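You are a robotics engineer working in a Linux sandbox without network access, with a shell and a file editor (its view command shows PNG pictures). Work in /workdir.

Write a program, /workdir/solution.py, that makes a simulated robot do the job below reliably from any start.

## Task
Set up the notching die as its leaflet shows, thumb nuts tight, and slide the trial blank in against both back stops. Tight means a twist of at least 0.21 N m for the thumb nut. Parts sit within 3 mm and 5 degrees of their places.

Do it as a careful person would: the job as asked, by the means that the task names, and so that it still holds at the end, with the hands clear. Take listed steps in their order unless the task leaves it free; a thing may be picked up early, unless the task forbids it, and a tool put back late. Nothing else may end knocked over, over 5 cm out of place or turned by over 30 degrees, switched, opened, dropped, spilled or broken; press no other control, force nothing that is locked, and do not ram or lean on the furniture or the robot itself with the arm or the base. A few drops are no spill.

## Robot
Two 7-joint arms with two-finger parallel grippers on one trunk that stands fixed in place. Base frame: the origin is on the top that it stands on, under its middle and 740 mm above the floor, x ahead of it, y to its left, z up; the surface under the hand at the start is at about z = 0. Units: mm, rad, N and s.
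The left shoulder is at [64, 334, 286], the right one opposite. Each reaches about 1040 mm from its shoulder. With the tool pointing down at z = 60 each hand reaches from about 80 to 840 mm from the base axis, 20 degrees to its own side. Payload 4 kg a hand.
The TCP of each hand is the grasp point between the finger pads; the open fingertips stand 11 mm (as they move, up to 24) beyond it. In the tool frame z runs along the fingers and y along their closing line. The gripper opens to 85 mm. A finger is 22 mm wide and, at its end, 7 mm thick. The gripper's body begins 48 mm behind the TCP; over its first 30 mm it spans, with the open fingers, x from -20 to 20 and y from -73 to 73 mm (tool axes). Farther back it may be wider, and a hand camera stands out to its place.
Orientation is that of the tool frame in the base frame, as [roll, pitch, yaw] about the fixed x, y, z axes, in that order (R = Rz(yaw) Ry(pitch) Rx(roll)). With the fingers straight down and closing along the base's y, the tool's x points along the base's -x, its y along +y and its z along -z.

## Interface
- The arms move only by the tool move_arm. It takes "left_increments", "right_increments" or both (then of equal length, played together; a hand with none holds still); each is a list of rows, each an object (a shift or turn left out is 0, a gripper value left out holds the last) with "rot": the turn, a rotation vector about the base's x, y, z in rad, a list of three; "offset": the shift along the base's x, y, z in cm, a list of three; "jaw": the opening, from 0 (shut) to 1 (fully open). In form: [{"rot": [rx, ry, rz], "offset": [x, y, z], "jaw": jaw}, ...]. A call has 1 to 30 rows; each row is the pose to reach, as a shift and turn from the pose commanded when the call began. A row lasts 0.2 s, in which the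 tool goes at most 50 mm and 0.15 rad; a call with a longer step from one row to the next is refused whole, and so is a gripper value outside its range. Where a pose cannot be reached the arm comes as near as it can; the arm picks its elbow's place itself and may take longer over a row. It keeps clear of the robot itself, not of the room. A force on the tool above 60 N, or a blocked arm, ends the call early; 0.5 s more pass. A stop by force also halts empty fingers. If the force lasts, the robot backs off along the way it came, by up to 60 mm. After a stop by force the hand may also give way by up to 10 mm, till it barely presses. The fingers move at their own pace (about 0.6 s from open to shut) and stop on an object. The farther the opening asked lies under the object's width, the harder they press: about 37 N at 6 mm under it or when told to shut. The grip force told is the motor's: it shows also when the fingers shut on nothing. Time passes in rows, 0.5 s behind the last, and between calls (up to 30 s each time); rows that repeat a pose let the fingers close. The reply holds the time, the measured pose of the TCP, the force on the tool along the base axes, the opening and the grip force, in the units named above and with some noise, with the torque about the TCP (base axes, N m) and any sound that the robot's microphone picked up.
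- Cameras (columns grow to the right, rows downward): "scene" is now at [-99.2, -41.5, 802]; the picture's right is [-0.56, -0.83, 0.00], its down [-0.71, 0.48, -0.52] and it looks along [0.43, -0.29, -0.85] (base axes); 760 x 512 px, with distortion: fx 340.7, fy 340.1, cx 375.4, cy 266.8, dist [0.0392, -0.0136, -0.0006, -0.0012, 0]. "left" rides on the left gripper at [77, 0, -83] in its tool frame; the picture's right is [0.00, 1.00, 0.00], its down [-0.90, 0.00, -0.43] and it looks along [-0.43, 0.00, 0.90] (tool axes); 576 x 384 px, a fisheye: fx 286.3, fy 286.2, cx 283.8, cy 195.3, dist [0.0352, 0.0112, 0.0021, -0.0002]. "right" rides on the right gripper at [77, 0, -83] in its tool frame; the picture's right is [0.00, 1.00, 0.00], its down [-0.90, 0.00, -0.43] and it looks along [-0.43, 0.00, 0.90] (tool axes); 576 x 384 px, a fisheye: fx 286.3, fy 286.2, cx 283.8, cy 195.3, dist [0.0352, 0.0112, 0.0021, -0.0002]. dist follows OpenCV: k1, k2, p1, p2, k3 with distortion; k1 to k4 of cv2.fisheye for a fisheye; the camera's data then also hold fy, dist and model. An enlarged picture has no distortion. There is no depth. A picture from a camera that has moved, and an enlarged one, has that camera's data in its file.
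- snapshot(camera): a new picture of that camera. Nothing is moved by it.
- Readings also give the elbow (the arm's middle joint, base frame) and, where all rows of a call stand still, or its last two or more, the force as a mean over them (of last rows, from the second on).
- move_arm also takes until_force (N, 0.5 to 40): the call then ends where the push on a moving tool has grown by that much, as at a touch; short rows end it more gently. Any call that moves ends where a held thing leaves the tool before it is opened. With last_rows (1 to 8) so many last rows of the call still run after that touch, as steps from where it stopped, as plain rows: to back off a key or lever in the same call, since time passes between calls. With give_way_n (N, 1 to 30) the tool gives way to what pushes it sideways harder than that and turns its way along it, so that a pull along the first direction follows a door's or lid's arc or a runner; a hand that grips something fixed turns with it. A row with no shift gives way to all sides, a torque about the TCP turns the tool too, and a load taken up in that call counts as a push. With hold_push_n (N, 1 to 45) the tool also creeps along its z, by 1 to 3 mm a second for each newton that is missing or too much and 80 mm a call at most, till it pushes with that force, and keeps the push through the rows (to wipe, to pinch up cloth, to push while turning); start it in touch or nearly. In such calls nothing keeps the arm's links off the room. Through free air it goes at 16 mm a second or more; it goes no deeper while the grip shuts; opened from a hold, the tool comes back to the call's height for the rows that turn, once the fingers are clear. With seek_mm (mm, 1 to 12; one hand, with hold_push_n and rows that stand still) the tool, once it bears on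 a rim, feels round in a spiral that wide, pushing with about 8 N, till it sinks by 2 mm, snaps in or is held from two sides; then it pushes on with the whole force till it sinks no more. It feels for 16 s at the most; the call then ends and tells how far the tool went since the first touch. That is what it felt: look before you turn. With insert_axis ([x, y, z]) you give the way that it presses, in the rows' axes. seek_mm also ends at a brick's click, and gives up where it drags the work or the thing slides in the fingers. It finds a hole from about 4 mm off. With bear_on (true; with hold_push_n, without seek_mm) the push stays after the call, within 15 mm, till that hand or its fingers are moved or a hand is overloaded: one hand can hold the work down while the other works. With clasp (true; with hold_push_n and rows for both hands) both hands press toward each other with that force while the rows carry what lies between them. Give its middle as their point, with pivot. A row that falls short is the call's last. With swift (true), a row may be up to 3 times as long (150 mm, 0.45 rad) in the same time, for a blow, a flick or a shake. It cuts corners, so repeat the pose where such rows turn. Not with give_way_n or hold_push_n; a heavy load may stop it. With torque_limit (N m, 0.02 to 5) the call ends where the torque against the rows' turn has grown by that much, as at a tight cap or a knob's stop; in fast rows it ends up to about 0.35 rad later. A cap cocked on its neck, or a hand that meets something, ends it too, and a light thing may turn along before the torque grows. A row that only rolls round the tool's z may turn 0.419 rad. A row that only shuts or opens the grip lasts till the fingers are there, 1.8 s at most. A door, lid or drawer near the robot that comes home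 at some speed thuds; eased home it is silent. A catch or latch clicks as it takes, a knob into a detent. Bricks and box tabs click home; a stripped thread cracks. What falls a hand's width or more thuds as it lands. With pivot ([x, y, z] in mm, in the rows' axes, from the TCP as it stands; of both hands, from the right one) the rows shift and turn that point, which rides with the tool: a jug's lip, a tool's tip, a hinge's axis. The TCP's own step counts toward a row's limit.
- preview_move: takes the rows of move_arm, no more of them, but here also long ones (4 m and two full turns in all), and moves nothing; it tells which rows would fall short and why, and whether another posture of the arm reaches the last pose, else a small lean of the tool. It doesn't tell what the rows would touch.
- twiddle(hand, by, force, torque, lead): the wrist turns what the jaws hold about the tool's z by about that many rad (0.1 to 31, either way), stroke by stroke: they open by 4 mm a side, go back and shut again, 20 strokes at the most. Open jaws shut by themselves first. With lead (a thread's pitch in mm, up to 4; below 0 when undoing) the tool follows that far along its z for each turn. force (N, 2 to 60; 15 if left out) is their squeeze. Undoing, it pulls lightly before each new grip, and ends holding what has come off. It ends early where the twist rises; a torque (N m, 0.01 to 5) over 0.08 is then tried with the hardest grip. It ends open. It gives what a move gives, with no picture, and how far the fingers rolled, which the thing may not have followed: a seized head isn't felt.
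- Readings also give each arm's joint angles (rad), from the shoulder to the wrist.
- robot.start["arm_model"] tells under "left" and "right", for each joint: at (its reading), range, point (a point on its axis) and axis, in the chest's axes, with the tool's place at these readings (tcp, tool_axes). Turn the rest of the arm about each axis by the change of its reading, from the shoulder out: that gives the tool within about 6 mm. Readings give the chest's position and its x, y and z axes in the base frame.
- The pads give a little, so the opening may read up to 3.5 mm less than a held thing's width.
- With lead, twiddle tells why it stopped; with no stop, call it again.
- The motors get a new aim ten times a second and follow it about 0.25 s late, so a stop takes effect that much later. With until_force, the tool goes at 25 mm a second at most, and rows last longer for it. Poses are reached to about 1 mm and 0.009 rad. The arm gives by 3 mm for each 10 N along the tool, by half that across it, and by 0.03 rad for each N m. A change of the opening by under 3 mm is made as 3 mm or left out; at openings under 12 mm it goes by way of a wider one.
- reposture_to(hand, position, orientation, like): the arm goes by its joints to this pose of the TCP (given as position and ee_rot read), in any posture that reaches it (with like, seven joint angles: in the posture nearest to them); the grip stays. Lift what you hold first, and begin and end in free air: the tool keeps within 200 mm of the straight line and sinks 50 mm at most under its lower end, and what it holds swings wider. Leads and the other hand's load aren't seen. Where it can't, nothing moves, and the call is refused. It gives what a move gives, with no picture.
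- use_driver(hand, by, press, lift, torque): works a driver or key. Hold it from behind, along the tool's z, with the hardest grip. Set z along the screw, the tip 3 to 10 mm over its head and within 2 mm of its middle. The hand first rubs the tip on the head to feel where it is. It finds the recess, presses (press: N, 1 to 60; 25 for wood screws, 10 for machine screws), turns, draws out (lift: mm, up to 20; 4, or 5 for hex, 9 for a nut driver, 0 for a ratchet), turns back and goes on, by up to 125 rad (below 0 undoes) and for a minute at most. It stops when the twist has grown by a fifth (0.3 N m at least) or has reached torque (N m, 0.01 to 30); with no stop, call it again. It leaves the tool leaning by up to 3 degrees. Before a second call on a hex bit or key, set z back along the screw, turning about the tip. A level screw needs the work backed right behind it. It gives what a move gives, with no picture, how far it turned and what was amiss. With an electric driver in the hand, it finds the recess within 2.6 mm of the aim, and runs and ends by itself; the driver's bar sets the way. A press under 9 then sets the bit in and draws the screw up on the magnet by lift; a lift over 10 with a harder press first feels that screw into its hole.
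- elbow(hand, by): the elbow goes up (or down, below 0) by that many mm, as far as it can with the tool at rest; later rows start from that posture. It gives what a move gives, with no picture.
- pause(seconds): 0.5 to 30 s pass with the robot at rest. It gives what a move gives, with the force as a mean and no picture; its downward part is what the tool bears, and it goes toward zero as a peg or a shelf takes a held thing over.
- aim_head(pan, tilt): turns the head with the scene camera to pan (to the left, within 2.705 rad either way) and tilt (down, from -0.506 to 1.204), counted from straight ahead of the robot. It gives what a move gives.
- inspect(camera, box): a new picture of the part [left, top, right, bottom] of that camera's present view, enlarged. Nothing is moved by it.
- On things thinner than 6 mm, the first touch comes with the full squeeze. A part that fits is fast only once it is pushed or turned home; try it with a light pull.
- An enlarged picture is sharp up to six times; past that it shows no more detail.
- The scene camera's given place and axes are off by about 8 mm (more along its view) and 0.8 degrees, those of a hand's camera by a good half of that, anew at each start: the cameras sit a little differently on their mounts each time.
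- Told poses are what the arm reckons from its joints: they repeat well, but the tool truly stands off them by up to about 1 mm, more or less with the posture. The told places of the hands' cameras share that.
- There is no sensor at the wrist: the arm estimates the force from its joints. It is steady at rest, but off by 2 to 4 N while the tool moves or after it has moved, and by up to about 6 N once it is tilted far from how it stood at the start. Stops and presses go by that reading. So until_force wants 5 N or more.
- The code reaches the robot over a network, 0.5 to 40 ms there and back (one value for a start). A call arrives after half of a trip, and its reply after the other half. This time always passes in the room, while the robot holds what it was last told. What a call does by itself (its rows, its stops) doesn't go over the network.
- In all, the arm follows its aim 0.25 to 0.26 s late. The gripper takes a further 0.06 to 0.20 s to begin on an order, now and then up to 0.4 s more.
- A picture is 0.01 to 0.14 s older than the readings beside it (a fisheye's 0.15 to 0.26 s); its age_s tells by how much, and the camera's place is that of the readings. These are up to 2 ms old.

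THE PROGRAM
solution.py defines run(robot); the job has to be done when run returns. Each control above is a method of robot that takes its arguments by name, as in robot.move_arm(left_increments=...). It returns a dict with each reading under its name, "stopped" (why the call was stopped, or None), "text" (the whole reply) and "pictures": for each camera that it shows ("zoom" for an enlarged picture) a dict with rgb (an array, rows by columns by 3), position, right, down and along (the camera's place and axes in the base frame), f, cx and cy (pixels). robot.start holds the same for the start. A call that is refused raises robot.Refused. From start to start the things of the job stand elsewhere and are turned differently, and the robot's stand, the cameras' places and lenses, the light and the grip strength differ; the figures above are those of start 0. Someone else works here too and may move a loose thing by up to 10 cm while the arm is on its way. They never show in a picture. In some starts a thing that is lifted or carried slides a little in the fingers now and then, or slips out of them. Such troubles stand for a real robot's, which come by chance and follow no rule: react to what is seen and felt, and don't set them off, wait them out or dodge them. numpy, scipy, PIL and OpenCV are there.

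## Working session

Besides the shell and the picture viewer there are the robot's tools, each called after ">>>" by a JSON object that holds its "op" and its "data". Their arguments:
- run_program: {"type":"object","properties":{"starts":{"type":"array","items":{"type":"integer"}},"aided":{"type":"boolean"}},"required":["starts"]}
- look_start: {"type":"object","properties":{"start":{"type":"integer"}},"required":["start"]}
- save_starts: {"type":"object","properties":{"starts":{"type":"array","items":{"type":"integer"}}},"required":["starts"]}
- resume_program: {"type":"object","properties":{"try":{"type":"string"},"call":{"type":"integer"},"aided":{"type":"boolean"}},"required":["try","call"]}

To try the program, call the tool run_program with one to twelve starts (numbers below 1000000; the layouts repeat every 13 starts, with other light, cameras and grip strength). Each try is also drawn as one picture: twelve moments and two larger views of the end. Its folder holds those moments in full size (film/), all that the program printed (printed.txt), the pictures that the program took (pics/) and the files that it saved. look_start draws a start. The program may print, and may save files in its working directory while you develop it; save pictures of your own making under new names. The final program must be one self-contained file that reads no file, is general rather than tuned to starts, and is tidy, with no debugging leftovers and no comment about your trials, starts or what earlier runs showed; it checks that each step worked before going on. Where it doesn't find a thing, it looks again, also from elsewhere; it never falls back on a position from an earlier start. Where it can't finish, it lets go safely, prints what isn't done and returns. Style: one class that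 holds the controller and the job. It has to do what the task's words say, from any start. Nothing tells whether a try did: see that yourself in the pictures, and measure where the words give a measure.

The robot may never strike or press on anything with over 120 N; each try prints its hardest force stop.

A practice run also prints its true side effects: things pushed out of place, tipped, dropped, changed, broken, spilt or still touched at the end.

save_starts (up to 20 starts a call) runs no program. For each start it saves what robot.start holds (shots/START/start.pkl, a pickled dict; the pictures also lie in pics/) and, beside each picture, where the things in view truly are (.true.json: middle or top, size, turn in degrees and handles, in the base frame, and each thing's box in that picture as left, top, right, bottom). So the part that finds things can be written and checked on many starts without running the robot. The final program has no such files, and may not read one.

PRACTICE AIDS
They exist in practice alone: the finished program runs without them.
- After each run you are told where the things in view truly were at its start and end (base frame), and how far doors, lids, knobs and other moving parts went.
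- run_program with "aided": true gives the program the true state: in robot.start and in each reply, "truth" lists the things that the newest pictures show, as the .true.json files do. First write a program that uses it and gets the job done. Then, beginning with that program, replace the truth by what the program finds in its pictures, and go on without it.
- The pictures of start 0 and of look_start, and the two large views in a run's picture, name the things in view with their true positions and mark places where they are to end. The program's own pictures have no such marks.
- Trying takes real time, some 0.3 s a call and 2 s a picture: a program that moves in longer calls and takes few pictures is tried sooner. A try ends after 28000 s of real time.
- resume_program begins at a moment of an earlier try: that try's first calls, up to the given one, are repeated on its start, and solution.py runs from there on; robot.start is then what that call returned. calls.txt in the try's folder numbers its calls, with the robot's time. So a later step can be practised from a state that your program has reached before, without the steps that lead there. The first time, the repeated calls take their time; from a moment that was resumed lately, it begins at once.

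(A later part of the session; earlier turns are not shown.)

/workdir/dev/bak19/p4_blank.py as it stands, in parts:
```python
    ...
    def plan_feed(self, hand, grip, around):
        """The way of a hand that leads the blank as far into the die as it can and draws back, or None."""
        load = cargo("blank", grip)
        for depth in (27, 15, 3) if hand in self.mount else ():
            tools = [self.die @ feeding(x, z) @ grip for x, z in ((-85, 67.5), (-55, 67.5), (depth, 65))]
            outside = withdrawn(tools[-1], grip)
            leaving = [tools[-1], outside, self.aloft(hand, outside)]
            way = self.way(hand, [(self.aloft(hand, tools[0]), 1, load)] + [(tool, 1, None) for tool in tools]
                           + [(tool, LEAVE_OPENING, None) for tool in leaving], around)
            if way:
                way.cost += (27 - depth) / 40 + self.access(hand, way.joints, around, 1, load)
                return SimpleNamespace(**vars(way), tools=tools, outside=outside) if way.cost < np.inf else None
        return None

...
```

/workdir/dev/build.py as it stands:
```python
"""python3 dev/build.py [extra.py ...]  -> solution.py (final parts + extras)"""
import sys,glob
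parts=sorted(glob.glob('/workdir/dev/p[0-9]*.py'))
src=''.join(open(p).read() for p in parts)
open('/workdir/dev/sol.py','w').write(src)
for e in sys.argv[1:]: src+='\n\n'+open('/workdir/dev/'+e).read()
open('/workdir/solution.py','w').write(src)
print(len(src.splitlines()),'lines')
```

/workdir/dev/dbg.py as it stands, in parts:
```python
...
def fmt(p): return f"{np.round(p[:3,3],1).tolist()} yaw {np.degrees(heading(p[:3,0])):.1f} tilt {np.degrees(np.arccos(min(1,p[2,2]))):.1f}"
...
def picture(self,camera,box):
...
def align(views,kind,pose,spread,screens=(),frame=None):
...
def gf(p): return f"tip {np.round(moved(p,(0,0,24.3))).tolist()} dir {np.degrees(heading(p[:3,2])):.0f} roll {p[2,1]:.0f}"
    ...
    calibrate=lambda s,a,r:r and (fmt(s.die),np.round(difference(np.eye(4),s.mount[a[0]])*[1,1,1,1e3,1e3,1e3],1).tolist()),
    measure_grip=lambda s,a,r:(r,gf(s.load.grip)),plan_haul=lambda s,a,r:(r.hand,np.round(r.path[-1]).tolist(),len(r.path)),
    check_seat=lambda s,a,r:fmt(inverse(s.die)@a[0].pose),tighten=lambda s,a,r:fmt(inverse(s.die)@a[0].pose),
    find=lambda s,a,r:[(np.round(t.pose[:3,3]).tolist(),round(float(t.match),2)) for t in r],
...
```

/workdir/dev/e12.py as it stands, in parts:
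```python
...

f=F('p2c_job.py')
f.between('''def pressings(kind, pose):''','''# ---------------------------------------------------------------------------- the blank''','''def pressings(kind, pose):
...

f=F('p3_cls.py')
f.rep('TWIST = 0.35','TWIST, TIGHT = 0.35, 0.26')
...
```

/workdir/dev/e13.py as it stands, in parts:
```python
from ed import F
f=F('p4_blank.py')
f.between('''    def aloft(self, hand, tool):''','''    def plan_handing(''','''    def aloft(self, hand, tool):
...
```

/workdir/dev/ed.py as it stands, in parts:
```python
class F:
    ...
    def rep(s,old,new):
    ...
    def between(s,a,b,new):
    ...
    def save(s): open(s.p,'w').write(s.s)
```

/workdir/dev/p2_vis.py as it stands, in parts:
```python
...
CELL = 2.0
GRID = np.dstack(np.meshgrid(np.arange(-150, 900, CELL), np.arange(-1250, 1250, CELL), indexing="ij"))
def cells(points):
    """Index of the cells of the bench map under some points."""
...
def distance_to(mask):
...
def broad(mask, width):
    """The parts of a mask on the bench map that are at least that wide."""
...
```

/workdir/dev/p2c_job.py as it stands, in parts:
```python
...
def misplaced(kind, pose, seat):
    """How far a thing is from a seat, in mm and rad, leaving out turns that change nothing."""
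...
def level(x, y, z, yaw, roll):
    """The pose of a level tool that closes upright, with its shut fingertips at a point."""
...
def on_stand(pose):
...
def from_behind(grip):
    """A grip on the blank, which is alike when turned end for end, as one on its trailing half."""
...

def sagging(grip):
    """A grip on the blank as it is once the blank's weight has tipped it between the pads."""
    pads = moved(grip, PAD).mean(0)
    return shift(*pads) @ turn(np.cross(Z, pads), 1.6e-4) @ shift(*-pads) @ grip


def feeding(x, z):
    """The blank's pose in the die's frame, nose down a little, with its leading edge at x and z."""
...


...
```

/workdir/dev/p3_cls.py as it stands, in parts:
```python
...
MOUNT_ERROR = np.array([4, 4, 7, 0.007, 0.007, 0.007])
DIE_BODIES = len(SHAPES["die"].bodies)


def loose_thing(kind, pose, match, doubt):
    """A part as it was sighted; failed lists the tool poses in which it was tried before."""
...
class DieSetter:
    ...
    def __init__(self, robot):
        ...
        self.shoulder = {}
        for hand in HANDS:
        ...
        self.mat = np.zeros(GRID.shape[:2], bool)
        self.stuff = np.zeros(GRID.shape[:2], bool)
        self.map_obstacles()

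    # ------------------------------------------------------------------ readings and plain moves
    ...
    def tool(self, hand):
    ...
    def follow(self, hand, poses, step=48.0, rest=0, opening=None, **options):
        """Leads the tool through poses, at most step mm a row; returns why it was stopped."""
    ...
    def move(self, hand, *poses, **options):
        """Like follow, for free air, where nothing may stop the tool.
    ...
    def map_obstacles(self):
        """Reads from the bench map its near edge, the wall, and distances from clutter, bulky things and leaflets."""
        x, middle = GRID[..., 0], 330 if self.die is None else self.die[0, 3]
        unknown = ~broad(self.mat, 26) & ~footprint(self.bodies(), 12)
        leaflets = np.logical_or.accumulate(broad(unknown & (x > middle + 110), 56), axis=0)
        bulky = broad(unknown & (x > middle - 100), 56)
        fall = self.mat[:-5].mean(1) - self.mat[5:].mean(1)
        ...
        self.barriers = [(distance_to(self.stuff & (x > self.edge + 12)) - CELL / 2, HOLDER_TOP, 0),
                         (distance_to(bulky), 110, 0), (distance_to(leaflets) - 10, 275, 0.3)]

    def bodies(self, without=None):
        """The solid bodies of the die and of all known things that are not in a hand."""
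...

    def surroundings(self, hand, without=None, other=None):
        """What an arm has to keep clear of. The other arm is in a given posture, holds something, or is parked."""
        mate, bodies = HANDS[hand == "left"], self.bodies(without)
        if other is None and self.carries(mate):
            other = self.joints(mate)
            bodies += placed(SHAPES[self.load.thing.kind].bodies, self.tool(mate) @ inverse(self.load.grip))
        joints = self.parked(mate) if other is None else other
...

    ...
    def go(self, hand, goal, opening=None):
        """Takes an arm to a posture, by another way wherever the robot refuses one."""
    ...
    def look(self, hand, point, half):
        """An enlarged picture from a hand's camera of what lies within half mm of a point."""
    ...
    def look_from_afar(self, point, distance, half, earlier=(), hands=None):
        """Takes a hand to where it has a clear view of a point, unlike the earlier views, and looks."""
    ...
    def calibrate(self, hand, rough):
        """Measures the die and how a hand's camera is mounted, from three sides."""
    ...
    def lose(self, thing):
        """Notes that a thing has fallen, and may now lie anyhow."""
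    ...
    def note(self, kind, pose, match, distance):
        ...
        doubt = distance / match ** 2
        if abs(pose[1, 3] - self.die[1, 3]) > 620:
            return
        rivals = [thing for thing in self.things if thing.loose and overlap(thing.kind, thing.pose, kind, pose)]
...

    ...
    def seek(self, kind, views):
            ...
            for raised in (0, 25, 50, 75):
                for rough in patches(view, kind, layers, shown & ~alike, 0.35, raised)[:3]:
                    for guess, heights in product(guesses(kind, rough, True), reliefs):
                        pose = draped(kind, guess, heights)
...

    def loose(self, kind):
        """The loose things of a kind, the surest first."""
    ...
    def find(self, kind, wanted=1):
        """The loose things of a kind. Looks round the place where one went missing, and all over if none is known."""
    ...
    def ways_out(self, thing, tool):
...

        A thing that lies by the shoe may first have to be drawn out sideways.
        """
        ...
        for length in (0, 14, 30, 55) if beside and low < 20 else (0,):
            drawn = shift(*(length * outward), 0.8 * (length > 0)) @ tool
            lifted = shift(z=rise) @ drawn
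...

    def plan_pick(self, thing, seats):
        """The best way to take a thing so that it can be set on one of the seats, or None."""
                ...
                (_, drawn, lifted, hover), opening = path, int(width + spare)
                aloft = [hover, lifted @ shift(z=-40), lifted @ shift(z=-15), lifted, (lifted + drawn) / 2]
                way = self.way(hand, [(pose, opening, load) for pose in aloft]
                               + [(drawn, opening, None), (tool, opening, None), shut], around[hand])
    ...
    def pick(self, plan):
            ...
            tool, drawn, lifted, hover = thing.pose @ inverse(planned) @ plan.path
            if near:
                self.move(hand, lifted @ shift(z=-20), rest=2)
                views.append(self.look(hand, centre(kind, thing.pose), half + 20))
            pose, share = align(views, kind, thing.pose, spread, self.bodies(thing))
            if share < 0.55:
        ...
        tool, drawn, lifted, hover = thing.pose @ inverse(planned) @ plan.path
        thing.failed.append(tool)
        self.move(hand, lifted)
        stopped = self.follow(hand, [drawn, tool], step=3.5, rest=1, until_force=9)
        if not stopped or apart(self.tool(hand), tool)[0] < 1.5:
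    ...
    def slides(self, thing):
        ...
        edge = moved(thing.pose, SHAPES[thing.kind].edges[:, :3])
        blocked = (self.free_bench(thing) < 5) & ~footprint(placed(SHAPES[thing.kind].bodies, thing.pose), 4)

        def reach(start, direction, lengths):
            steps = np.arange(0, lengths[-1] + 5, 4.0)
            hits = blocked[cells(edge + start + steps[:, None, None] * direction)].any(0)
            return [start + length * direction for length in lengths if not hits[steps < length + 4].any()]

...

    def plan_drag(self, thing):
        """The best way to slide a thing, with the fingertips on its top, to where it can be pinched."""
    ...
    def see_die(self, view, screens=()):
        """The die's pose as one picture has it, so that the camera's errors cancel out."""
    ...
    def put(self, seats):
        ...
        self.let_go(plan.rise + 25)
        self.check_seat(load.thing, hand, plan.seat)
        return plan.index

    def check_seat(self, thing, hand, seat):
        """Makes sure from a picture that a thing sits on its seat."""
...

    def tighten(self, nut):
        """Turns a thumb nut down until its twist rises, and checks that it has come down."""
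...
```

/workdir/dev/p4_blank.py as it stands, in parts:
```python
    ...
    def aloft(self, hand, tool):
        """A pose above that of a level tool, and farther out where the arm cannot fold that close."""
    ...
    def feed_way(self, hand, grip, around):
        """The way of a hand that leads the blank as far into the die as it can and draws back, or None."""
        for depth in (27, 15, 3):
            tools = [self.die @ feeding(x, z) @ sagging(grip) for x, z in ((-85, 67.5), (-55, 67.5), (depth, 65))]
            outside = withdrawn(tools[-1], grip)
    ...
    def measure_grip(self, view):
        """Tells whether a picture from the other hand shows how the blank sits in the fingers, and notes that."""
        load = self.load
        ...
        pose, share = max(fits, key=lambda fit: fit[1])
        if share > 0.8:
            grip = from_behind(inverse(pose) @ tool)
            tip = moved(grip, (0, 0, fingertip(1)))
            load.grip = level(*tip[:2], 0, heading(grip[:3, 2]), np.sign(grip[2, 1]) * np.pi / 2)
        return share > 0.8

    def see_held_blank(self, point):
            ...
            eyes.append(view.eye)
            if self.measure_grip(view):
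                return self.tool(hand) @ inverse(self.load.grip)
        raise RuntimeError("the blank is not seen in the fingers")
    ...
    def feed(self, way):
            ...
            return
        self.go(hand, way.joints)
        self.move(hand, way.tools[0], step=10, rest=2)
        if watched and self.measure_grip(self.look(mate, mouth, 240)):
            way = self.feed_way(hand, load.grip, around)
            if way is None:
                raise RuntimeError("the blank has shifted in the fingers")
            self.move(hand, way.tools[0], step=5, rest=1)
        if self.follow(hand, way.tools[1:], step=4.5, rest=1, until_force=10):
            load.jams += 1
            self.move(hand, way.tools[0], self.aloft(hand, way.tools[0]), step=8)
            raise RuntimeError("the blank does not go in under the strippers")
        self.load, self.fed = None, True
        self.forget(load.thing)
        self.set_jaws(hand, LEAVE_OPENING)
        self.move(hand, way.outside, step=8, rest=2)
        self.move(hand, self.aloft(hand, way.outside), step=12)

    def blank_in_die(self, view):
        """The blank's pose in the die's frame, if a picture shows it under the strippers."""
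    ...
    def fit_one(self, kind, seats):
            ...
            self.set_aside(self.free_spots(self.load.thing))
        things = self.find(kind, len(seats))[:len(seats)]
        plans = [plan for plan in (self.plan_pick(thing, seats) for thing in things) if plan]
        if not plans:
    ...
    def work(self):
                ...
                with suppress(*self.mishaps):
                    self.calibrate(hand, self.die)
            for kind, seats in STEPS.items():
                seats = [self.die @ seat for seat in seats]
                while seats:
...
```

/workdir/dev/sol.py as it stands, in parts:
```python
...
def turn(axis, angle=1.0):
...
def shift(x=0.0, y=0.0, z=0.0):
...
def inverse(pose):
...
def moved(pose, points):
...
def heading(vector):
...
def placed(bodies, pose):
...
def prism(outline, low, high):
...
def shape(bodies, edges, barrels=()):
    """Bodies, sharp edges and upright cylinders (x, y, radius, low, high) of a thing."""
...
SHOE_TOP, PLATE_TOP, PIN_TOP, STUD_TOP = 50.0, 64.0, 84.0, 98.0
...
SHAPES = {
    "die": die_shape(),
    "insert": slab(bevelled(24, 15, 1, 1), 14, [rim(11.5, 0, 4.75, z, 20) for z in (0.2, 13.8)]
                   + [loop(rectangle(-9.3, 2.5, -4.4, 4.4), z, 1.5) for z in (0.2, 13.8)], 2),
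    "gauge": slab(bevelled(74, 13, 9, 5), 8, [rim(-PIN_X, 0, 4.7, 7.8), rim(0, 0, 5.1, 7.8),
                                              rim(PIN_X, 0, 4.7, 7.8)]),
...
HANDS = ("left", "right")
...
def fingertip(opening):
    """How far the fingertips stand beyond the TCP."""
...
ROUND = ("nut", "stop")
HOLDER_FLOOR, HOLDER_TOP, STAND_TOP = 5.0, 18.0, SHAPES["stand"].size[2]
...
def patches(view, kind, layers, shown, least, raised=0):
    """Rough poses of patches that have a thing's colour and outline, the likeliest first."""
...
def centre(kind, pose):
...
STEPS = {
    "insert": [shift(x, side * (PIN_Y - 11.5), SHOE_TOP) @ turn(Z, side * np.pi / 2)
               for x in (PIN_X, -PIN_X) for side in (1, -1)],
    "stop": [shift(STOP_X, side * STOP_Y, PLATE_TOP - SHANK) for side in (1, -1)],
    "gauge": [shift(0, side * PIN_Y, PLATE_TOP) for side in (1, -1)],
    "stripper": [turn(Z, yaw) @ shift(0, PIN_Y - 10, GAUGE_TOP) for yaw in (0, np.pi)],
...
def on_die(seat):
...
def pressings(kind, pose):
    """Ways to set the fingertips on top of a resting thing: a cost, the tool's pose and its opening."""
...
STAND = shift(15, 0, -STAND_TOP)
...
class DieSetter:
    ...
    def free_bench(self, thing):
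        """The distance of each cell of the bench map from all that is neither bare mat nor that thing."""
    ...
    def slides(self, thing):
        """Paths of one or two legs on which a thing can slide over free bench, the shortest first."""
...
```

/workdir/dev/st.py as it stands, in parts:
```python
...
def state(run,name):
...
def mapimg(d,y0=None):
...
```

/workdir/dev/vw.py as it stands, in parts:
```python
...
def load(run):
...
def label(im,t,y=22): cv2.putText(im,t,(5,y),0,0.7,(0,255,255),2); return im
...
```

```bash
cd /workdir/dev && sed -n '91,201p' p2b_det.py; sed -n '/^CELL/,/^def make_view/p' p2_vis.py | head -70; python3 - <<'E'
from st import *
ims=[]
for run,n in (('022_start161','insert'),('019_start150','insert'),('023_start176','insert'),('023_start178','blank'),('023_start175','blank'),('019_start154','blank')):
    d=state(run,n); ims.append(mapimg(d)[:330,60:])
cv2.imwrite('m3.png',np.vstack([np.hstack(ims[k:k+2]) for k in (0,2,4)]))
E
```

```text
def patches(view, kind, layers, shown, least, raised=0):
    """Rough poses of patches that have a thing's colour and outline, the likeliest first."""
    turns = LOOKS[kind].turns
    plan = overhead(view, np.where(layers[LOOKS[kind].colour], 1, -1) * shown, LOOKS[kind].height + raised)
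    if not (plan > 0).any():
        return []
    left, top, width, depth = cv2.boundingRect((plan > 0).astype(np.uint8))
    part = np.s_[max(top - 60, 0):top + depth + 60, max(left - 60, 0):left + width + 60]
    scores = np.array([cv2.filter2D(plan[part], -1, stencil(kind, degrees), borderType=cv2.BORDER_CONSTANT)
                       for degrees in turns])
    best, found = scores.max(0), []
    while best.max() > least and len(found) < 8:
        cell = np.unravel_index(best.argmax(), best.shape)
        yaw = np.radians(turns[scores[:, cell[0], cell[1]].argmax()])
        found.append(shift(*GRID[part][cell]) @ turn(Z, yaw))
        best[np.linalg.norm(GRID[part] - GRID[part][cell], axis=2) < max(20, SHAPES[kind].size.max() / 2)] = 0
    return found


def guesses(kind, rough, fallen):
    """The ways in which a thing may rest where a patch of its colour was seen."""
    if kind == "blank":
        return [rough @ turn(Z, np.pi * (rough[0, 0] < 0))]
    ends = (0, np.pi) if kind in ("insert", "stripper") else (0,)
    poses = [rough @ turn(Z, yaw) for yaw in ends] + [rough @ shift(z=HOLDER_FLOOR)] * (kind == "stop")
    for rest in TUMBLED.get(kind, [])[:None if fallen else kind == "stop"]:
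        yaws = YAWS[::2] if kind in ROUND and lying(rest) else ends
        poses += [rough @ turn(Z, yaw) @ rest for yaw in yaws]
    return poses


def lying(pose):
    return abs(pose[2, 2]) < 0.7


def slack(kind, pose):
    """How far the turn of a thing may be from a guess at it."""
    return 0.3 * lying(pose) if kind in ROUND else 4 / SHAPES[kind].size.max()


def relief(bodies):
    """The height of some bodies over each cell of the bench map."""
    return np.max([footprint([body], 0) * body.corners[:, 2].max() for body in bodies], axis=0)


def draped(kind, pose, heights):
    """A resting pose, lifted and tipped so that the thing lies on a relief."""
    middle = centre(kind, pose)[:2]
    edge = moved(pose, SHAPES[kind].edges[:, :3])[:, :2] - middle
    spots = np.vstack([share * edge for share in (1, 0.75, 0.5, 0.25)])
    hull = solid(np.r_[np.c_[spots, heights[cells(middle + spots)]], np.c_[spots, np.full(len(spots), -1)]])
    *normal, offset = max(hull.planes[hull.planes[:, 2] > 0.1], key=lambda plane: plane[3] / plane[2])
    tip = np.cross(Z, normal) / np.sinc(np.arccos(min(1, normal[2])) / np.pi)
    return shift(*middle, -offset / normal[2]) @ turn(tip) @ shift(*-middle) @ pose


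def centre(kind, pose):
    return moved(pose, SHAPES[kind].middle)


def overlap(kind, pose, other_kind, other_pose):
    """Whether two sightings claim the same place on the bench."""
    def within(kind, pose, point):
        local = moved(inverse(pose), point) - SHAPES[kind].middle
        return (abs(local) < SHAPES[kind].size / 2 + (5, 5, 15)).all()

    return (within(kind, pose, centre(other_kind, other_pose))
            or within(other_kind, other_pose, centre(kind, pose)))


def likeness(view, kind, pose, layers, shown):
    """Shares of a thing's colour within its outline and just outside it, and of mat around it."""
    covered = silhouette(view, placed(SHAPES[kind].bodies, pose), 0)
    millimetre = view.f / apart(view.eye, pose)[0]
    outside = distance_to(covered) / (CELL * millimetre)
    colour = layers[LOOKS[kind].colour]
    zones = ((colour, covered), (colour, (outside > 2.5) & (outside < 6)), (layers["mat"], abs(outside - 14) < 4))
    return [(layer & zone & shown).sum() / max((zone & shown).sum(), 0.4 * zone.sum(), 1) for layer, zone in zones]


def hollow(view, point):
    """Whether a bright yellow ring with a dull middle shows near a point, as on a brass nut."""
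    across = np.dstack(np.meshgrid(*2 * [np.arange(-18, 19)]))
    patch = np.exp(sample(view.image, project(view, point + across @ view.eye[:3, :2].T)))
    warmth = patch[..., 0] - patch[..., 2]
    levels = np.linspace(np.median(warmth), warmth.max(), 11)[1:-1]
    pits = sum(ndimage.binary_fill_holes(warmth > level) & (warmth <= level) for level in levels)
    return pits[6:-6, 6:-6].sum() > 20


def sightings(view, layers, shown, screens, fallen):
    """The loose parts that a picture shows: kind, pose and how well each matches, up to 1."""
    found = []
    for kind, raised in [(kind, 0) for kind in STEPS] + [("blank", STAND_TOP)] + [("blank", 0)] * ("blank" in fallen):
        for rough in patches(view, kind, layers, shown, 0.55, raised):
            poses = guesses(kind, shift(z=raised) @ rough, kind in fallen)
            if likeness(view, kind, poses[0], layers, shown)[2] < 0.4:
                continue
            fits = [align([view], kind, pose, (3, 3, 0, 0, 0, slack(kind, pose)), screens) for pose in poses]
            pose, share = max(fits, key=lambda fit: fit[1])
            within, beside, _ = likeness(view, kind, pose, layers, shown)
            match = share * min(1, within / LOOKS[kind].filled) * (1 - 1.5 * beside)
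            if match > LOOKS[kind].least:
                found.append((kind, pose, match))
    kept = []
    for kind, pose, match in sorted(found, key=lambda sighting: -sighting[2]):
        if not any(overlap(kind, pose, *other[:2]) for other in kept):
            kept.append((kind, pose, match))
    return kept
CELL = 2.0
GRID = np.dstack(np.meshgrid(np.arange(-150, 900, CELL), np.arange(-1250, 1250, CELL), indexing="ij"))


def cells(points):
    """Index of the cells of the bench map under some points."""
    index = np.rint((np.asarray(points)[..., :2] - GRID[0, 0]) / CELL).astype(int)
    return tuple(np.clip(index, 0, np.array(GRID.shape[:2]) - 1).T)


def distance_to(mask):
    return CELL * cv2.distanceTransform((~mask).astype(np.uint8), cv2.DIST_L2, 5).clip(0, 999)


def broad(mask, width):
    """The parts of a mask on the bench map that are at least that wide."""
    return cv2.morphologyEx(mask.astype(np.uint8), cv2.MORPH_OPEN, np.ones((int(width / CELL) | 1,) * 2)) > 0


def footprint(bodies, grow):
    """The cells of the bench map under some bodies or within grow mm of them."""
    mask = np.zeros(GRID.shape[:2], np.uint8)
    for body in bodies:
        cv2.fillConvexPoly(mask, cv2.convexHull(np.transpose(cells(body.corners)[::-1]).astype(np.int32)), 1)
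    return distance_to(mask > 0) <= grow


def spreading(costs, start):
    """The least cost of going from one cell of a grid to each other, and the number of the cell before each."""
    index, links = np.arange(costs.size).reshape(costs.shape), []
    for step in ((0, 1), (1, 0), (1, 1), (-1, 1)):
        here, there = (np.roll(index, times * np.array(step), (0, 1))[1:-1, 1:-1].ravel() for times in (0, 1))
        links.append((np.hypot(*step) * (costs.flat[here] + costs.flat[there]) / 2, here, there))
    weights, here, there = map(np.concatenate, zip(*links))
    graph = coo_matrix((weights, (here, there)), (costs.size,) * 2)
    total, previous = dijkstra(graph, directed=False, indices=index[start], return_predecessors=True)
    return total.reshape(costs.shape), previous


def make_view(picture, mount):
```

View /workdir/dev/m3.png

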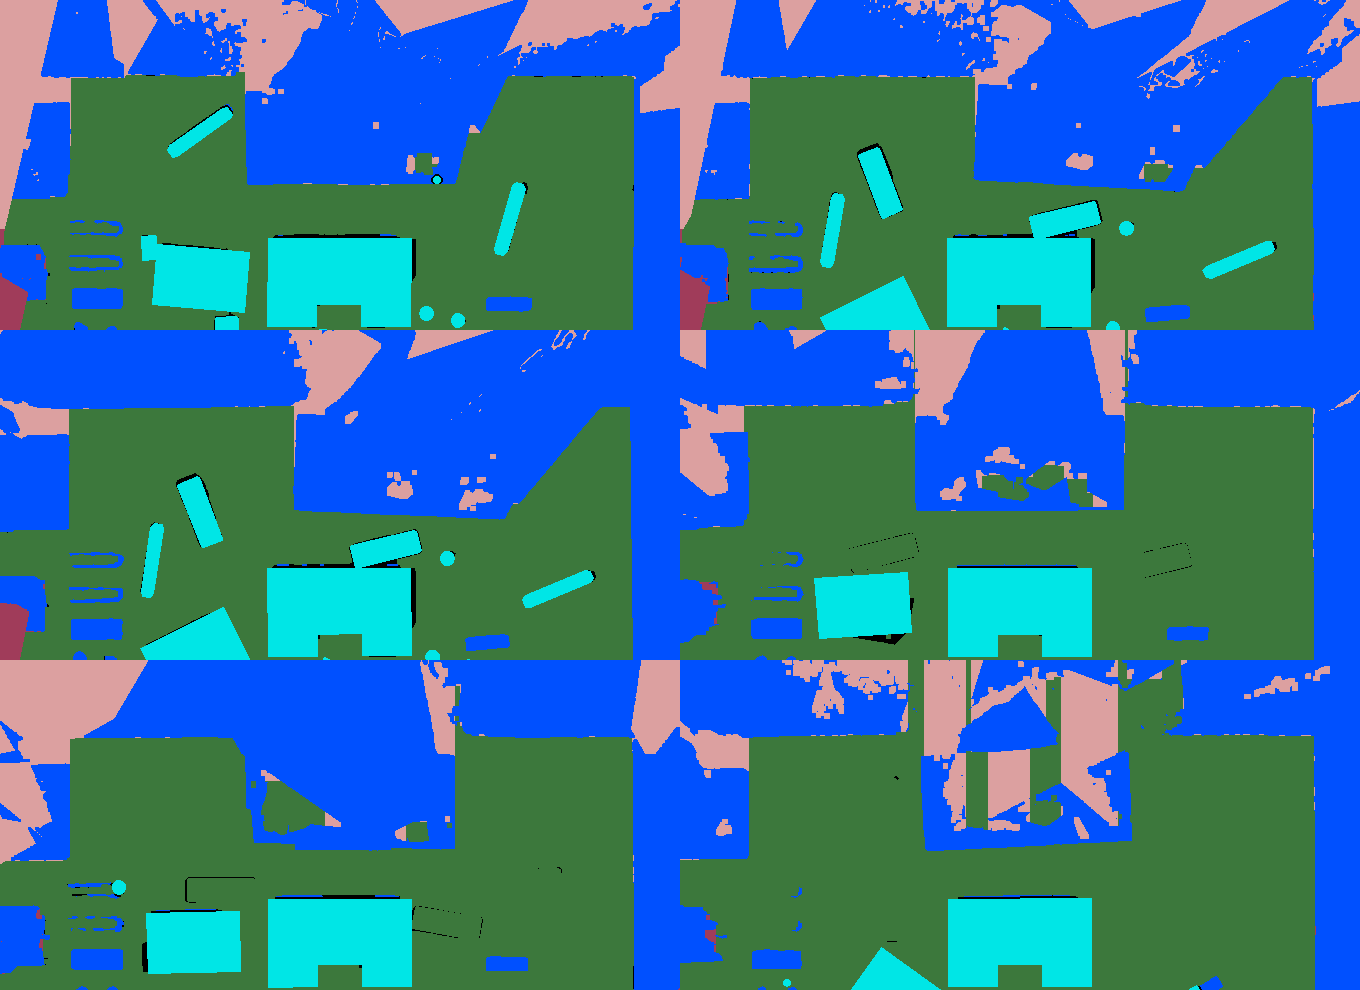

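```bash
cd /workdir/dev && mkdir -p bak23 && cp p[0-9]*.py bak23/ && cat > e14.py <<'E'
from ed import F
f=F('p2_vis.py')
f.rep('''def footprint(bodies, grow):''','''def largest(mask):
    """The largest part of a mask that hangs together."""
    labels = ndimage.label(mask)[0]
    return mask & (labels == np.bincount(labels[mask], minlength=1).argmax())


def footprint(bodies, grow):''')
f.save()

f=F('p3_cls.py')
f.rep('''DIE_BODIES = len(SHAPES["die"].bodies)
''','''DIE_BODIES = len(SHAPES["die"].bodies)
LEAFLET_WIDTH, WORK_WIDTH = 420, 1240
''')
f.rep('''        self.stuff = np.zeros(GRID.shape[:2], bool)
''','''        self.stuff = np.zeros(GRID.shape[:2], bool)
        self.barred = np.zeros(GRID.shape[:2], bool)
''')
f.rep('''        unknown = ~broad(self.mat, 26) & ~footprint(self.bodies(), 12)
        leaflets = np.logical_or.accumulate(broad(unknown & (x > middle + 110), 56), axis=0)
''','''        unknown = ~largest(broad(self.mat | footprint(self.bodies(), 12), 26))
        self.leaflets = np.logical_or.accumulate(broad(unknown & (x > middle + 110), 56), axis=0) | self.barred
''')
f.rep('''(distance_to(leaflets) - 10, 275, 0.3)]
''','''(distance_to(self.leaflets) - 10, 275, 0.3)]

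    def bar_leaflets(self):
        """Notes for good where the leaflets stand, since their print may pass for the mat in a close picture."""
        x, y = (GRID - self.die[:2, 3]).transpose(2, 0, 1)
        depth = (self.leaflets & (x < 300) & (abs(y) < LEAFLET_WIDTH)).mean(0)
        middle = y[0, ndimage.uniform_filter1d(depth, int(LEAFLET_WIDTH / CELL)).argmax()]
        self.barred = self.leaflets & ((abs(y - middle) < LEAFLET_WIDTH / 2) | (abs(y) > WORK_WIDTH / 2 - 100))

    def in_bounds(self, pose):
        """Whether a part of the job could lie there."""
        return abs(pose[1, 3] - self.die[1, 3]) < WORK_WIDTH / 2 and not self.barred[cells(pose[:3, 3])]
''')
f.rep('''        mate, bodies = HANDS[hand == "left"], self.bodies(without)
''','''        mate, bodies = HANDS[hand == "left"], self.bodies(without)
        for pose in self.canopies(without):
            bodies.append(prism(moved(pose, SHAPES["blank"].bodies[0].corners)[:, :2], 0, STAND_TOP))
''')
f.rep('''    def surroundings(self, hand''','''    def canopies(self, without):
        """The pose of the blank while it overhangs its stand, so that nothing can be lifted from under it."""
        return [blank.pose for blank in self.loose("blank")
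                if on_stand(blank.pose) and blank is not without and not (self.load and blank is self.load.thing)]

    def surroundings(self, hand''')
f.rep('''        if abs(pose[1, 3] - self.die[1, 3]) > 620:
''','''        if not self.in_bounds(pose):
''')
f.rep('''                for rough in patches(view, kind, layers, shown & ~alike, 0.35, raised)[:3]:
''','''                roughs = filter(self.in_bounds, patches(view, kind, layers, shown & ~alike, 0.35, raised))
                for rough in list(roughs)[:3]:
''')
f.between('''        A thing that lies by the shoe''','''            drawn = shift(*(length * outward)''','''        A thing that lies by the shoe or by the blank may first have to be drawn out sideways.
        """
        outline = moved(thing.pose, SHAPES[thing.kind].edges[:, :3])
        covers = [(pose, (75, 108)) for pose in self.canopies(thing)] + [(self.die, (120, 175))]
        near = [pose for pose, half in covers if (abs(moved(inverse(pose), outline)[:, :2]) < half).all(1).any()]
        low = outline[:, 2].min()
        rise = 20 + (30 * bool(near) if low < 20 else max(0, STUD_TOP - 14 - low))
        outward = tool[:2, 0] / np.linalg.norm(tool[:2, 0])
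        outward *= np.sign(outward @ (thing.pose - (near or [self.die])[0])[:2, 3])
        for length in (0, 14, 30, 55) if near and low < 20 else (0,):
''')
f.rep('''            if near:
                self.move(hand, lifted @ shift(z=-20), rest=2)
''','''            if near:
                thing.failed.append(tool)
                self.move(hand, lifted @ shift(z=-20), rest=2)
''')
f.rep('''        thing.failed.append(tool)
        self.move(hand, lifted)
''','''        self.move(hand, lifted)
''')
f.rep('''        self.check_seat(load.thing, hand, plan.seat)
        return plan.index
''','''        view = self.look(hand, centre(kind, plan.seat), max(SHAPES[kind].size.max() / 2 + 30, 75))
        if not self.seated(load.thing, view, plan.seat):
            raise RuntimeError(f"the {kind} does not sit on its seat")
        return plan.index
''')
f.between('''    def check_seat(''','''    def tighten(''','''    def seated(self, thing, view, seat):
        """Whether a picture shows a thing on its seat; if it is not even near, it counts as lost."""
        kind, die = thing.kind, self.see_die(view)
        spread = (1, 1, 1.5, 0.015, 0.015, 0 if kind in ROUND else 3 / SHAPES[kind].size.max())
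        pose, share = align([view], kind, die @ inverse(self.die) @ seat, spread, self.bodies(thing))
        thing.pose = self.die @ inverse(die) @ pose
        length, angle = misplaced(kind, thing.pose, seat)
        if share < 0.6:
            self.lose(thing)
        thing.loose = share < 0.6 or length > 2.5 or angle > 0.05
        return not thing.loose

''')
f.save()

f=F('p2c_job.py')
f.between('''def sagging(''','''def feeding(''','')
f.save()

f=F('p4_blank.py')
f.rep("@ feeding(x, z) @ sagging(grip) for","@ feeding(x, z) @ grip for")
f.rep('''"""Tells whether a picture from the other hand shows how the blank sits in the fingers, and notes that."""''','''"""Notes how a picture from the other hand shows the blank in the fingers; returns its pose, or None."""''')
f.rep('''        if share > 0.8:
            grip = from_behind(inverse(pose) @ tool)
            tip = moved(grip, (0, 0, fingertip(1)))
            load.grip = level(*tip[:2], 0, heading(grip[:3, 2]), np.sign(grip[2, 1]) * np.pi / 2)
        return share > 0.8
''','''        if share < 0.8:
            return None
        grip = from_behind(inverse(pose) @ tool)
        tip = moved(grip, (0, 0, fingertip(1)))
        load.grip = level(*tip[:2], 0, heading(grip[:3, 2]), np.sign(grip[2, 1]) * np.pi / 2)
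        return tool @ inverse(grip)
''')
f.rep("            if self.measure_grip(view):\n","            if self.measure_grip(view) is not None:\n")
f.between('''        self.go(hand, way.joints)
        self.move(hand, way.tools[0], step=10, rest=2)''','''        self.load, self.fed = None, True''','''        self.go(hand, way.joints)
        for lift in (0, -2, 2):
            self.move(hand, way.tools[0], step=8, rest=2)
            pose = self.measure_grip(self.look(mate, mouth, 240)) if watched else None
            if pose is not None:
                way = self.feed_way(hand, load.grip, around)
                if way is None:
                    raise RuntimeError("the blank has shifted in the fingers")
                lift += np.clip((self.tool(hand) @ inverse(load.grip) - pose)[2] @ (60, 0, 0, 1), -2, 2)
            first, *others, outside = shift(z=lift) @ (way.tools + [way.outside])
            self.move(hand, first, step=5, rest=1)
            if not self.follow(hand, others, step=4.5, rest=1, until_force=10):
                break
        else:
            load.jams += 1
            self.move(hand, first, self.aloft(hand, first), step=8)
            raise RuntimeError("the blank does not go in under the strippers")
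''')
f.rep('''        self.move(hand, way.outside, step=8, rest=2)
        self.move(hand, self.aloft(hand, way.outside), step=12)
''','''        self.move(hand, outside, step=8, rest=2)
        self.move(hand, self.aloft(hand, outside), step=12)
''')
f.rep('''        things = self.find(kind, len(seats))[:len(seats)]
''','''        for index, seat in enumerate(seats):
            if kind in self.last_seen and np.linalg.norm(self.last_seen[kind] - seat[:2, 3]) < 20:
                view, thing = self.look_from_afar(centre(kind, seat), 190, 105), loose_thing(kind, seat, 1, 200)
                self.things.append(thing)
                if self.seated(thing, view, seat):
                    del self.last_seen[kind], seats[index]
                    return True
        things = self.find(kind, len(seats))[:len(seats)]
''')
f.rep('''                    self.calibrate(hand, self.die)
''','''                    self.calibrate(hand, self.die)
            self.bar_leaflets()
''')
f.save()
f=F('dbg.py')
f.rep("check_seat=lambda s,a,r:fmt(inverse(s.die)@a[0].pose)","seated=lambda s,a,r:(bool(r),fmt(inverse(s.die)@a[0].pose))")
f.rep("measure_grip=lambda s,a,r:(r,gf(s.load.grip))","measure_grip=lambda s,a,r:(r is not None and fmt(inverse(s.die)@r),gf(s.load.grip))")
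f.save()
E
cat ed.py; python3 e14.py && python3 build.py dbg.py && cat > t42.py <<'E'
from st import *
import os
x,y=GRID[...,0],GRID[0,:,1]
def ext(d,m):
    cols=(m&(x<d.die[0,3]+260)).any(0); lab,n=ndimage.label(cols); c=cells(d.die[:3,3])[1]; k=lab[c]
    ys=y[lab==k]-d.die[1,3]; fr=x[m[:,lab==k].argmax(0),0]-d.die[0,3]
    return f"{ys.min():.0f}..{ys.max():.0f} w{np.ptp(ys):.0f} fr {fr.min():.0f}-{np.percentile(fr,97):.0f}"
for p in sorted(glob.glob('/workdir/runs/02[23]*/state_insert.pkl'))+sorted(glob.glob('/workdir/runs/019*/state_insert.pkl')):
    run=p.split('/')[-2]; d=state(run,'insert'); d.map_obstacles(); d.bar_leaflets(); out=[ext(d,d.barred), [t.kind for t in d.things if not d.in_bounds(t.pose)]]
    if os.path.exists(f'/workdir/runs/{run}/state_blank.pkl'):
        d=state(run,'blank'); d.map_obstacles(); out.append(ext(d,d.leaflets))
    print(run,int(run[-3:])%13,*out,sep=' | ')
E
python3 t42.py
```

```text
class F:
    def __init__(s,p): s.p='/workdir/dev/'+p; s.s=open(s.p).read()
    def rep(s,old,new):
        assert s.s.count(old)==1,(s.s.count(old),old)
        s.s=s.s.replace(old,new); return s
    def between(s,a,b,new):
        i=s.s.index(a); j=s.s.index(b,i) if b else len(s.s)
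        s.s=s.s[:i]+new+s.s[j:]; return s
    def save(s): open(s.p,'w').write(s.s)
2361 lines
022_start156 | 0 | -208..208 w416 fr 183-197 | [] | -228..210 w438 fr 183-216
022_start157 | 1 | -229..187 w416 fr 172-194 | [] | -231..189 w420 fr 172-194
022_start159 | 3 | -170..246 w416 fr 199-203 | [] | -168..248 w416 fr 199-203
022_start161 | 5 | -154..186 w340 fr 198-200 | [] | -154..186 w340 fr 198-200
022_start167 | 11 | -225..191 w416 fr 188-204 | [] | -225..193 w418 fr 188-208
022_start168 | 12 | -281..135 w416 fr 195-199 | [] | -287..135 w422 fr 197-199
023_start172 | 3 | -166..250 w416 fr 198-200 | [] | -168..248 w416 fr 198-202
023_start175 | 6 | -227..189 w416 fr 190-190 | [] | -229..177 w406 fr 190-204
023_start176 | 7 | -336..80 w416 fr 192-206 | [] | -328..90 w418 fr 192-212
023_start178 | 9 | -208..208 w416 fr 206-208 | [] | -208..208 w416 fr 206-208
023_start179 | 10 | -221..193 w414 fr 203-207 | [] | -221..193 w414 fr 203-207
023_start180 | 11 | -225..191 w416 fr 186-204 | []
019_start143 | 0 | -210..206 w416 fr 183-197 | [] | -228..208 w436 fr 185-227
019_start145 | 2 | -210..206 w416 fr 199-205 | [] | -212..204 w416 fr 199-205
019_start146 | 3 | -169..247 w416 fr 198-208 | []
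019_start147 | 4 | -195..221 w416 fr 202-212 | [] | -197..219 w416 fr 204-212
019_start148 | 5 | -234..182 w416 fr 198-200 | [] | -230..70 w300 fr 200-202
019_start149 | 6 | -228..188 w416 fr 189-193 | [] | -228..62 w290 fr 189-193
019_start150 | 7 | -336..80 w416 fr 188-206 | [] | -392..88 w480 fr 190-240
019_start151 | 8 | -207..209 w416 fr 205-207 | [] | -209..209 w418 fr 207-207
019_start152 | 9 | -207..207 w414 fr 205-207 | [] | -207..207 w414 fr 209-209
019_start153 | 10 | -220..194 w414 fr 202-204 | [] | -222..194 w416 fr 202-204
019_start154 | 11 | -225..191 w416 fr 187-205 | [] | -195..63 w258 fr 195-205
019_start155 | 12 | -280..134 w414 fr 196-200 | [] | -280..134 w414 fr 200-228
```

```bash
cd /workdir/dev && python3 - <<'E'
from ed import F
f=F('p3_cls.py')
f.between('''        depth = (self.leaflets & (x < 300)''','''    def in_bounds''','''        depth = (self.leaflets & (x < 340) & (abs(y) < LEAFLET_WIDTH)).mean(0)
        middle = y[0, ndimage.uniform_filter1d(depth, int(LEAFLET_WIDTH / CELL)).argmax()]
        filled = ndimage.maximum_filter1d(self.leaflets, int(200 / CELL), axis=1)
        self.barred = filled & (abs(y - middle) < LEAFLET_WIDTH / 2) | self.leaflets & (abs(y) > WORK_WIDTH / 2 - 100)
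        self.things = [thing for thing in self.things if self.in_bounds(thing.pose)]
        self.map_obstacles()

''')
f.save()
E
python3 build.py dbg.py; sed -i 's/\[t.kind for t in d.things if not d.in_bounds(t.pose)\]/len(d.things)/' t42.py; python3 t42.py | cut -d'|' -f1-4; cat > t44.py <<'E'
from st import *
import time
# gauge under the blank (176), and parts left askew on their pins
d=state('023_start176','gauge'); d.map_obstacles(); d.bar_leaflets(); d.things=[t for t in d.things if t.kind!='gauge']
g=loose_thing('gauge',shift(347.4,-290.1,0)@turn(Z,np.radians(19.8)),1,200); d.things.append(g); d.active='right'
seats=[d.die@s for s in STEPS['gauge']]
t=time.time(); p=d.plan_pick(g,seats); print(time.time()-t, p and (p.hand,p.cost,p.gap,[x[:3,3].round() for x in p.path]))
if not p: t=time.time(); p=d.plan_drag(g); print(time.time()-t,p and (p.hand,p.cost,p.path))
for kind,name in (('insert','insert'),('gauge','gauge'),('stripper','stripper'),('nut','nut'),('stop','stop')):
    d=state('023_start176',name); d.map_obstacles(); d.active='right'; seats=[d.die@s for s in STEPS[kind]]
    for ang in ((0,0.2,0.6) if kind=='insert' else (0,)):
        pose=seats[0]@shift(11.5)@turn(Z,ang)@shift(-11.5)
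        g=loose_thing(kind,pose,1,200); d.things.append(g); t=time.time(); p=d.plan_pick(g,seats); print(kind,ang,round(time.time()-t,1), p and (p.hand,p.cost,p.gap)); d.things.pop()
E
python3 t44.py
```

```text
2364 lines
022_start156 | 0 | -208..208 w416 fr 183-193 | 13 
022_start157 | 1 | -229..187 w416 fr 172-186 | 13 
022_start159 | 3 | -170..246 w416 fr 199-201 | 14 
022_start161 | 5 | -230..186 w416 fr 198-200 | 13 
022_start167 | 11 | -225..191 w416 fr 188-200 | 13 
022_start168 | 12 | -281..135 w416 fr 195-197 | 13 
023_start172 | 3 | -166..250 w416 fr 198-200 | 13 
023_start175 | 6 | -227..189 w416 fr 190-190 | 13 
023_start176 | 7 | -336..80 w416 fr 192-202 | 13 
023_start178 | 9 | -208..208 w416 fr 206-206 | 14 
023_start179 | 10 | -221..195 w416 fr 203-207 | 13 
023_start180 | 11 | -225..191 w416 fr 186-198 | 13
019_start143 | 0 | -210..206 w416 fr 183-195 | 13 
019_start145 | 2 | -210..206 w416 fr 199-203 | 13 
019_start146 | 3 | -169..247 w416 fr 198-202 | 13
019_start147 | 4 | -195..221 w416 fr 202-208 | 13 
019_start148 | 5 | -234..182 w416 fr 198-200 | 13 
019_start149 | 6 | -228..188 w416 fr 189-191 | 13 
019_start150 | 7 | -336..80 w416 fr 188-202 | 13 
019_start151 | 8 | -207..209 w416 fr 205-205 | 13 
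019_start152 | 9 | -207..209 w416 fr 205-205 | 13 
019_start153 | 10 | -220..196 w416 fr 202-202 | 13 
019_start154 | 11 | -225..191 w416 fr 187-199 | 13 
019_start155 | 12 | -280..136 w416 fr 196-200 | 13 
7.994861602783203 None
2.027353525161743 None
insert 0 4.5 None
insert 0.2 3.4 None
insert 0.6 2.2 None
gauge 0 4.4 ('right', np.float64(4.2311148669122405), np.float64(1.2933840000001169))
stripper 0 5.4 ('right', np.float64(4.870776767082203), np.float64(1.5857626999999184))
nut 0 29.0 ('right', np.float64(3.702313750249208), np.float64(1.500000000000071))
stop 0 34.0 ('right', np.float64(5.121581267665736), np.float64(1.6000000000001933))
```

```bash
cd /workdir/dev && cat > t45.py <<'E'
from st import *
import time
d=state('023_start176','gauge'); d.map_obstacles(); d.bar_leaflets(); d.things=[t for t in d.things if t.kind!='gauge']
g=loose_thing('gauge',shift(347.4,-290.1,0)@turn(Z,np.radians(19.8)),1,200); d.things.append(g); d.active='right'
seats=[d.die@s for s in STEPS['gauge']]
print(len(d.slides(g)),[(round(c,1),np.round(p[-1][:2]).tolist()) for c,p in d.slides(g)[:10]])
n=0
for (cost,tool,opening),hand in product(pressings('gauge',g.pose),HANDS):
    stations = [(shift(z=20) @ tool @ shift(z=-80), opening, None), (shift(z=12) @ tool, opening, None),(tool, opening, None)]
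    n+=bool(d.way(hand,stations,d.surroundings(hand,g)))
print(n)
fb=d.free_bench(g); c=cells(g.pose[:3,3])
im=mapimg(d); cv2.imwrite('m3.png',cv2.resize(np.uint8((fb>=5)*200+footprint(placed(SHAPES['gauge'].bodies,g.pose),0)*55)[c[0]-90:c[0]+90,c[1]-90:c[1]+90][::-1,::-1],None,fx=3,fy=3,interpolation=0))
E
python3 t45.py
```

```text
4 [(np.float64(0.4), [12.0, 3.0]), (np.float64(0.4), [10.0, 6.0]), (np.float64(0.5), [21.0, 6.0]), (np.float64(0.7), [33.0, 9.0])]
361
```

View /workdir/dev/m3.png

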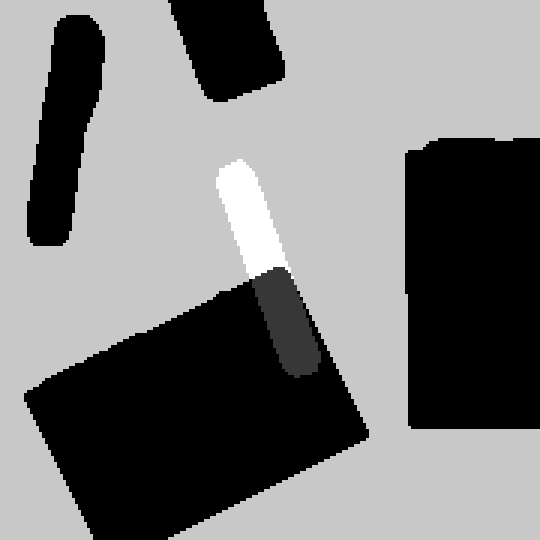

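```bash
cd /workdir/dev && python3 - <<'E'
from ed import F
f=F('p3_cls.py')
f.rep('''        blocked = (self.free_bench(thing) < 5) & ~footprint(placed(SHAPES[thing.kind].bodies, thing.pose), 4)
''','''        blocked = (self.free_bench(thing) < 5) & ~footprint(placed(SHAPES[thing.kind].bodies, thing.pose), 4)
        for pose in self.canopies(thing):
            stand = placed(SHAPES["stand"].bodies, pose @ STAND) + placed(SHAPES["stand"].bodies, pose @ inverse(STAND))
            blocked &= ~footprint(placed(SHAPES["blank"].bodies, pose), 9) | footprint(stand, 2)
''')
f.rep('''                aloft = [hover, lifted @ shift(z=-40), lifted @ shift(z=-15), lifted, (lifted + drawn) / 2]
''','''                aloft = [hover, lifted @ shift(z=-40), lifted @ shift(z=-15), lifted]
                aloft += [] if on_die(thing.pose) else [(lifted + drawn) / 2]
''')
f.save()
E
python3 build.py dbg.py; sed -i "s/for kind,name in (('insert','insert'),.*/for kind,name in (('insert','insert'),):/" t44.py; python3 t44.py
```

```text
2368 lines
7.848017930984497 None
3.5491809844970703 ('right', np.float64(2.030376273515266), [array([ 43.30127019, -25.        ,   0.        ])])
insert 0 4.6 ('right', np.float64(4.284166475468798), np.float64(2.6000000000001506))
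insert 0.2 3.0 ('right', np.float64(3.92863231345133), np.float64(2.6000000000000583))
insert 0.6 2.5 ('right', np.float64(4.5110174095836335), np.float64(2.520310339055527))
```

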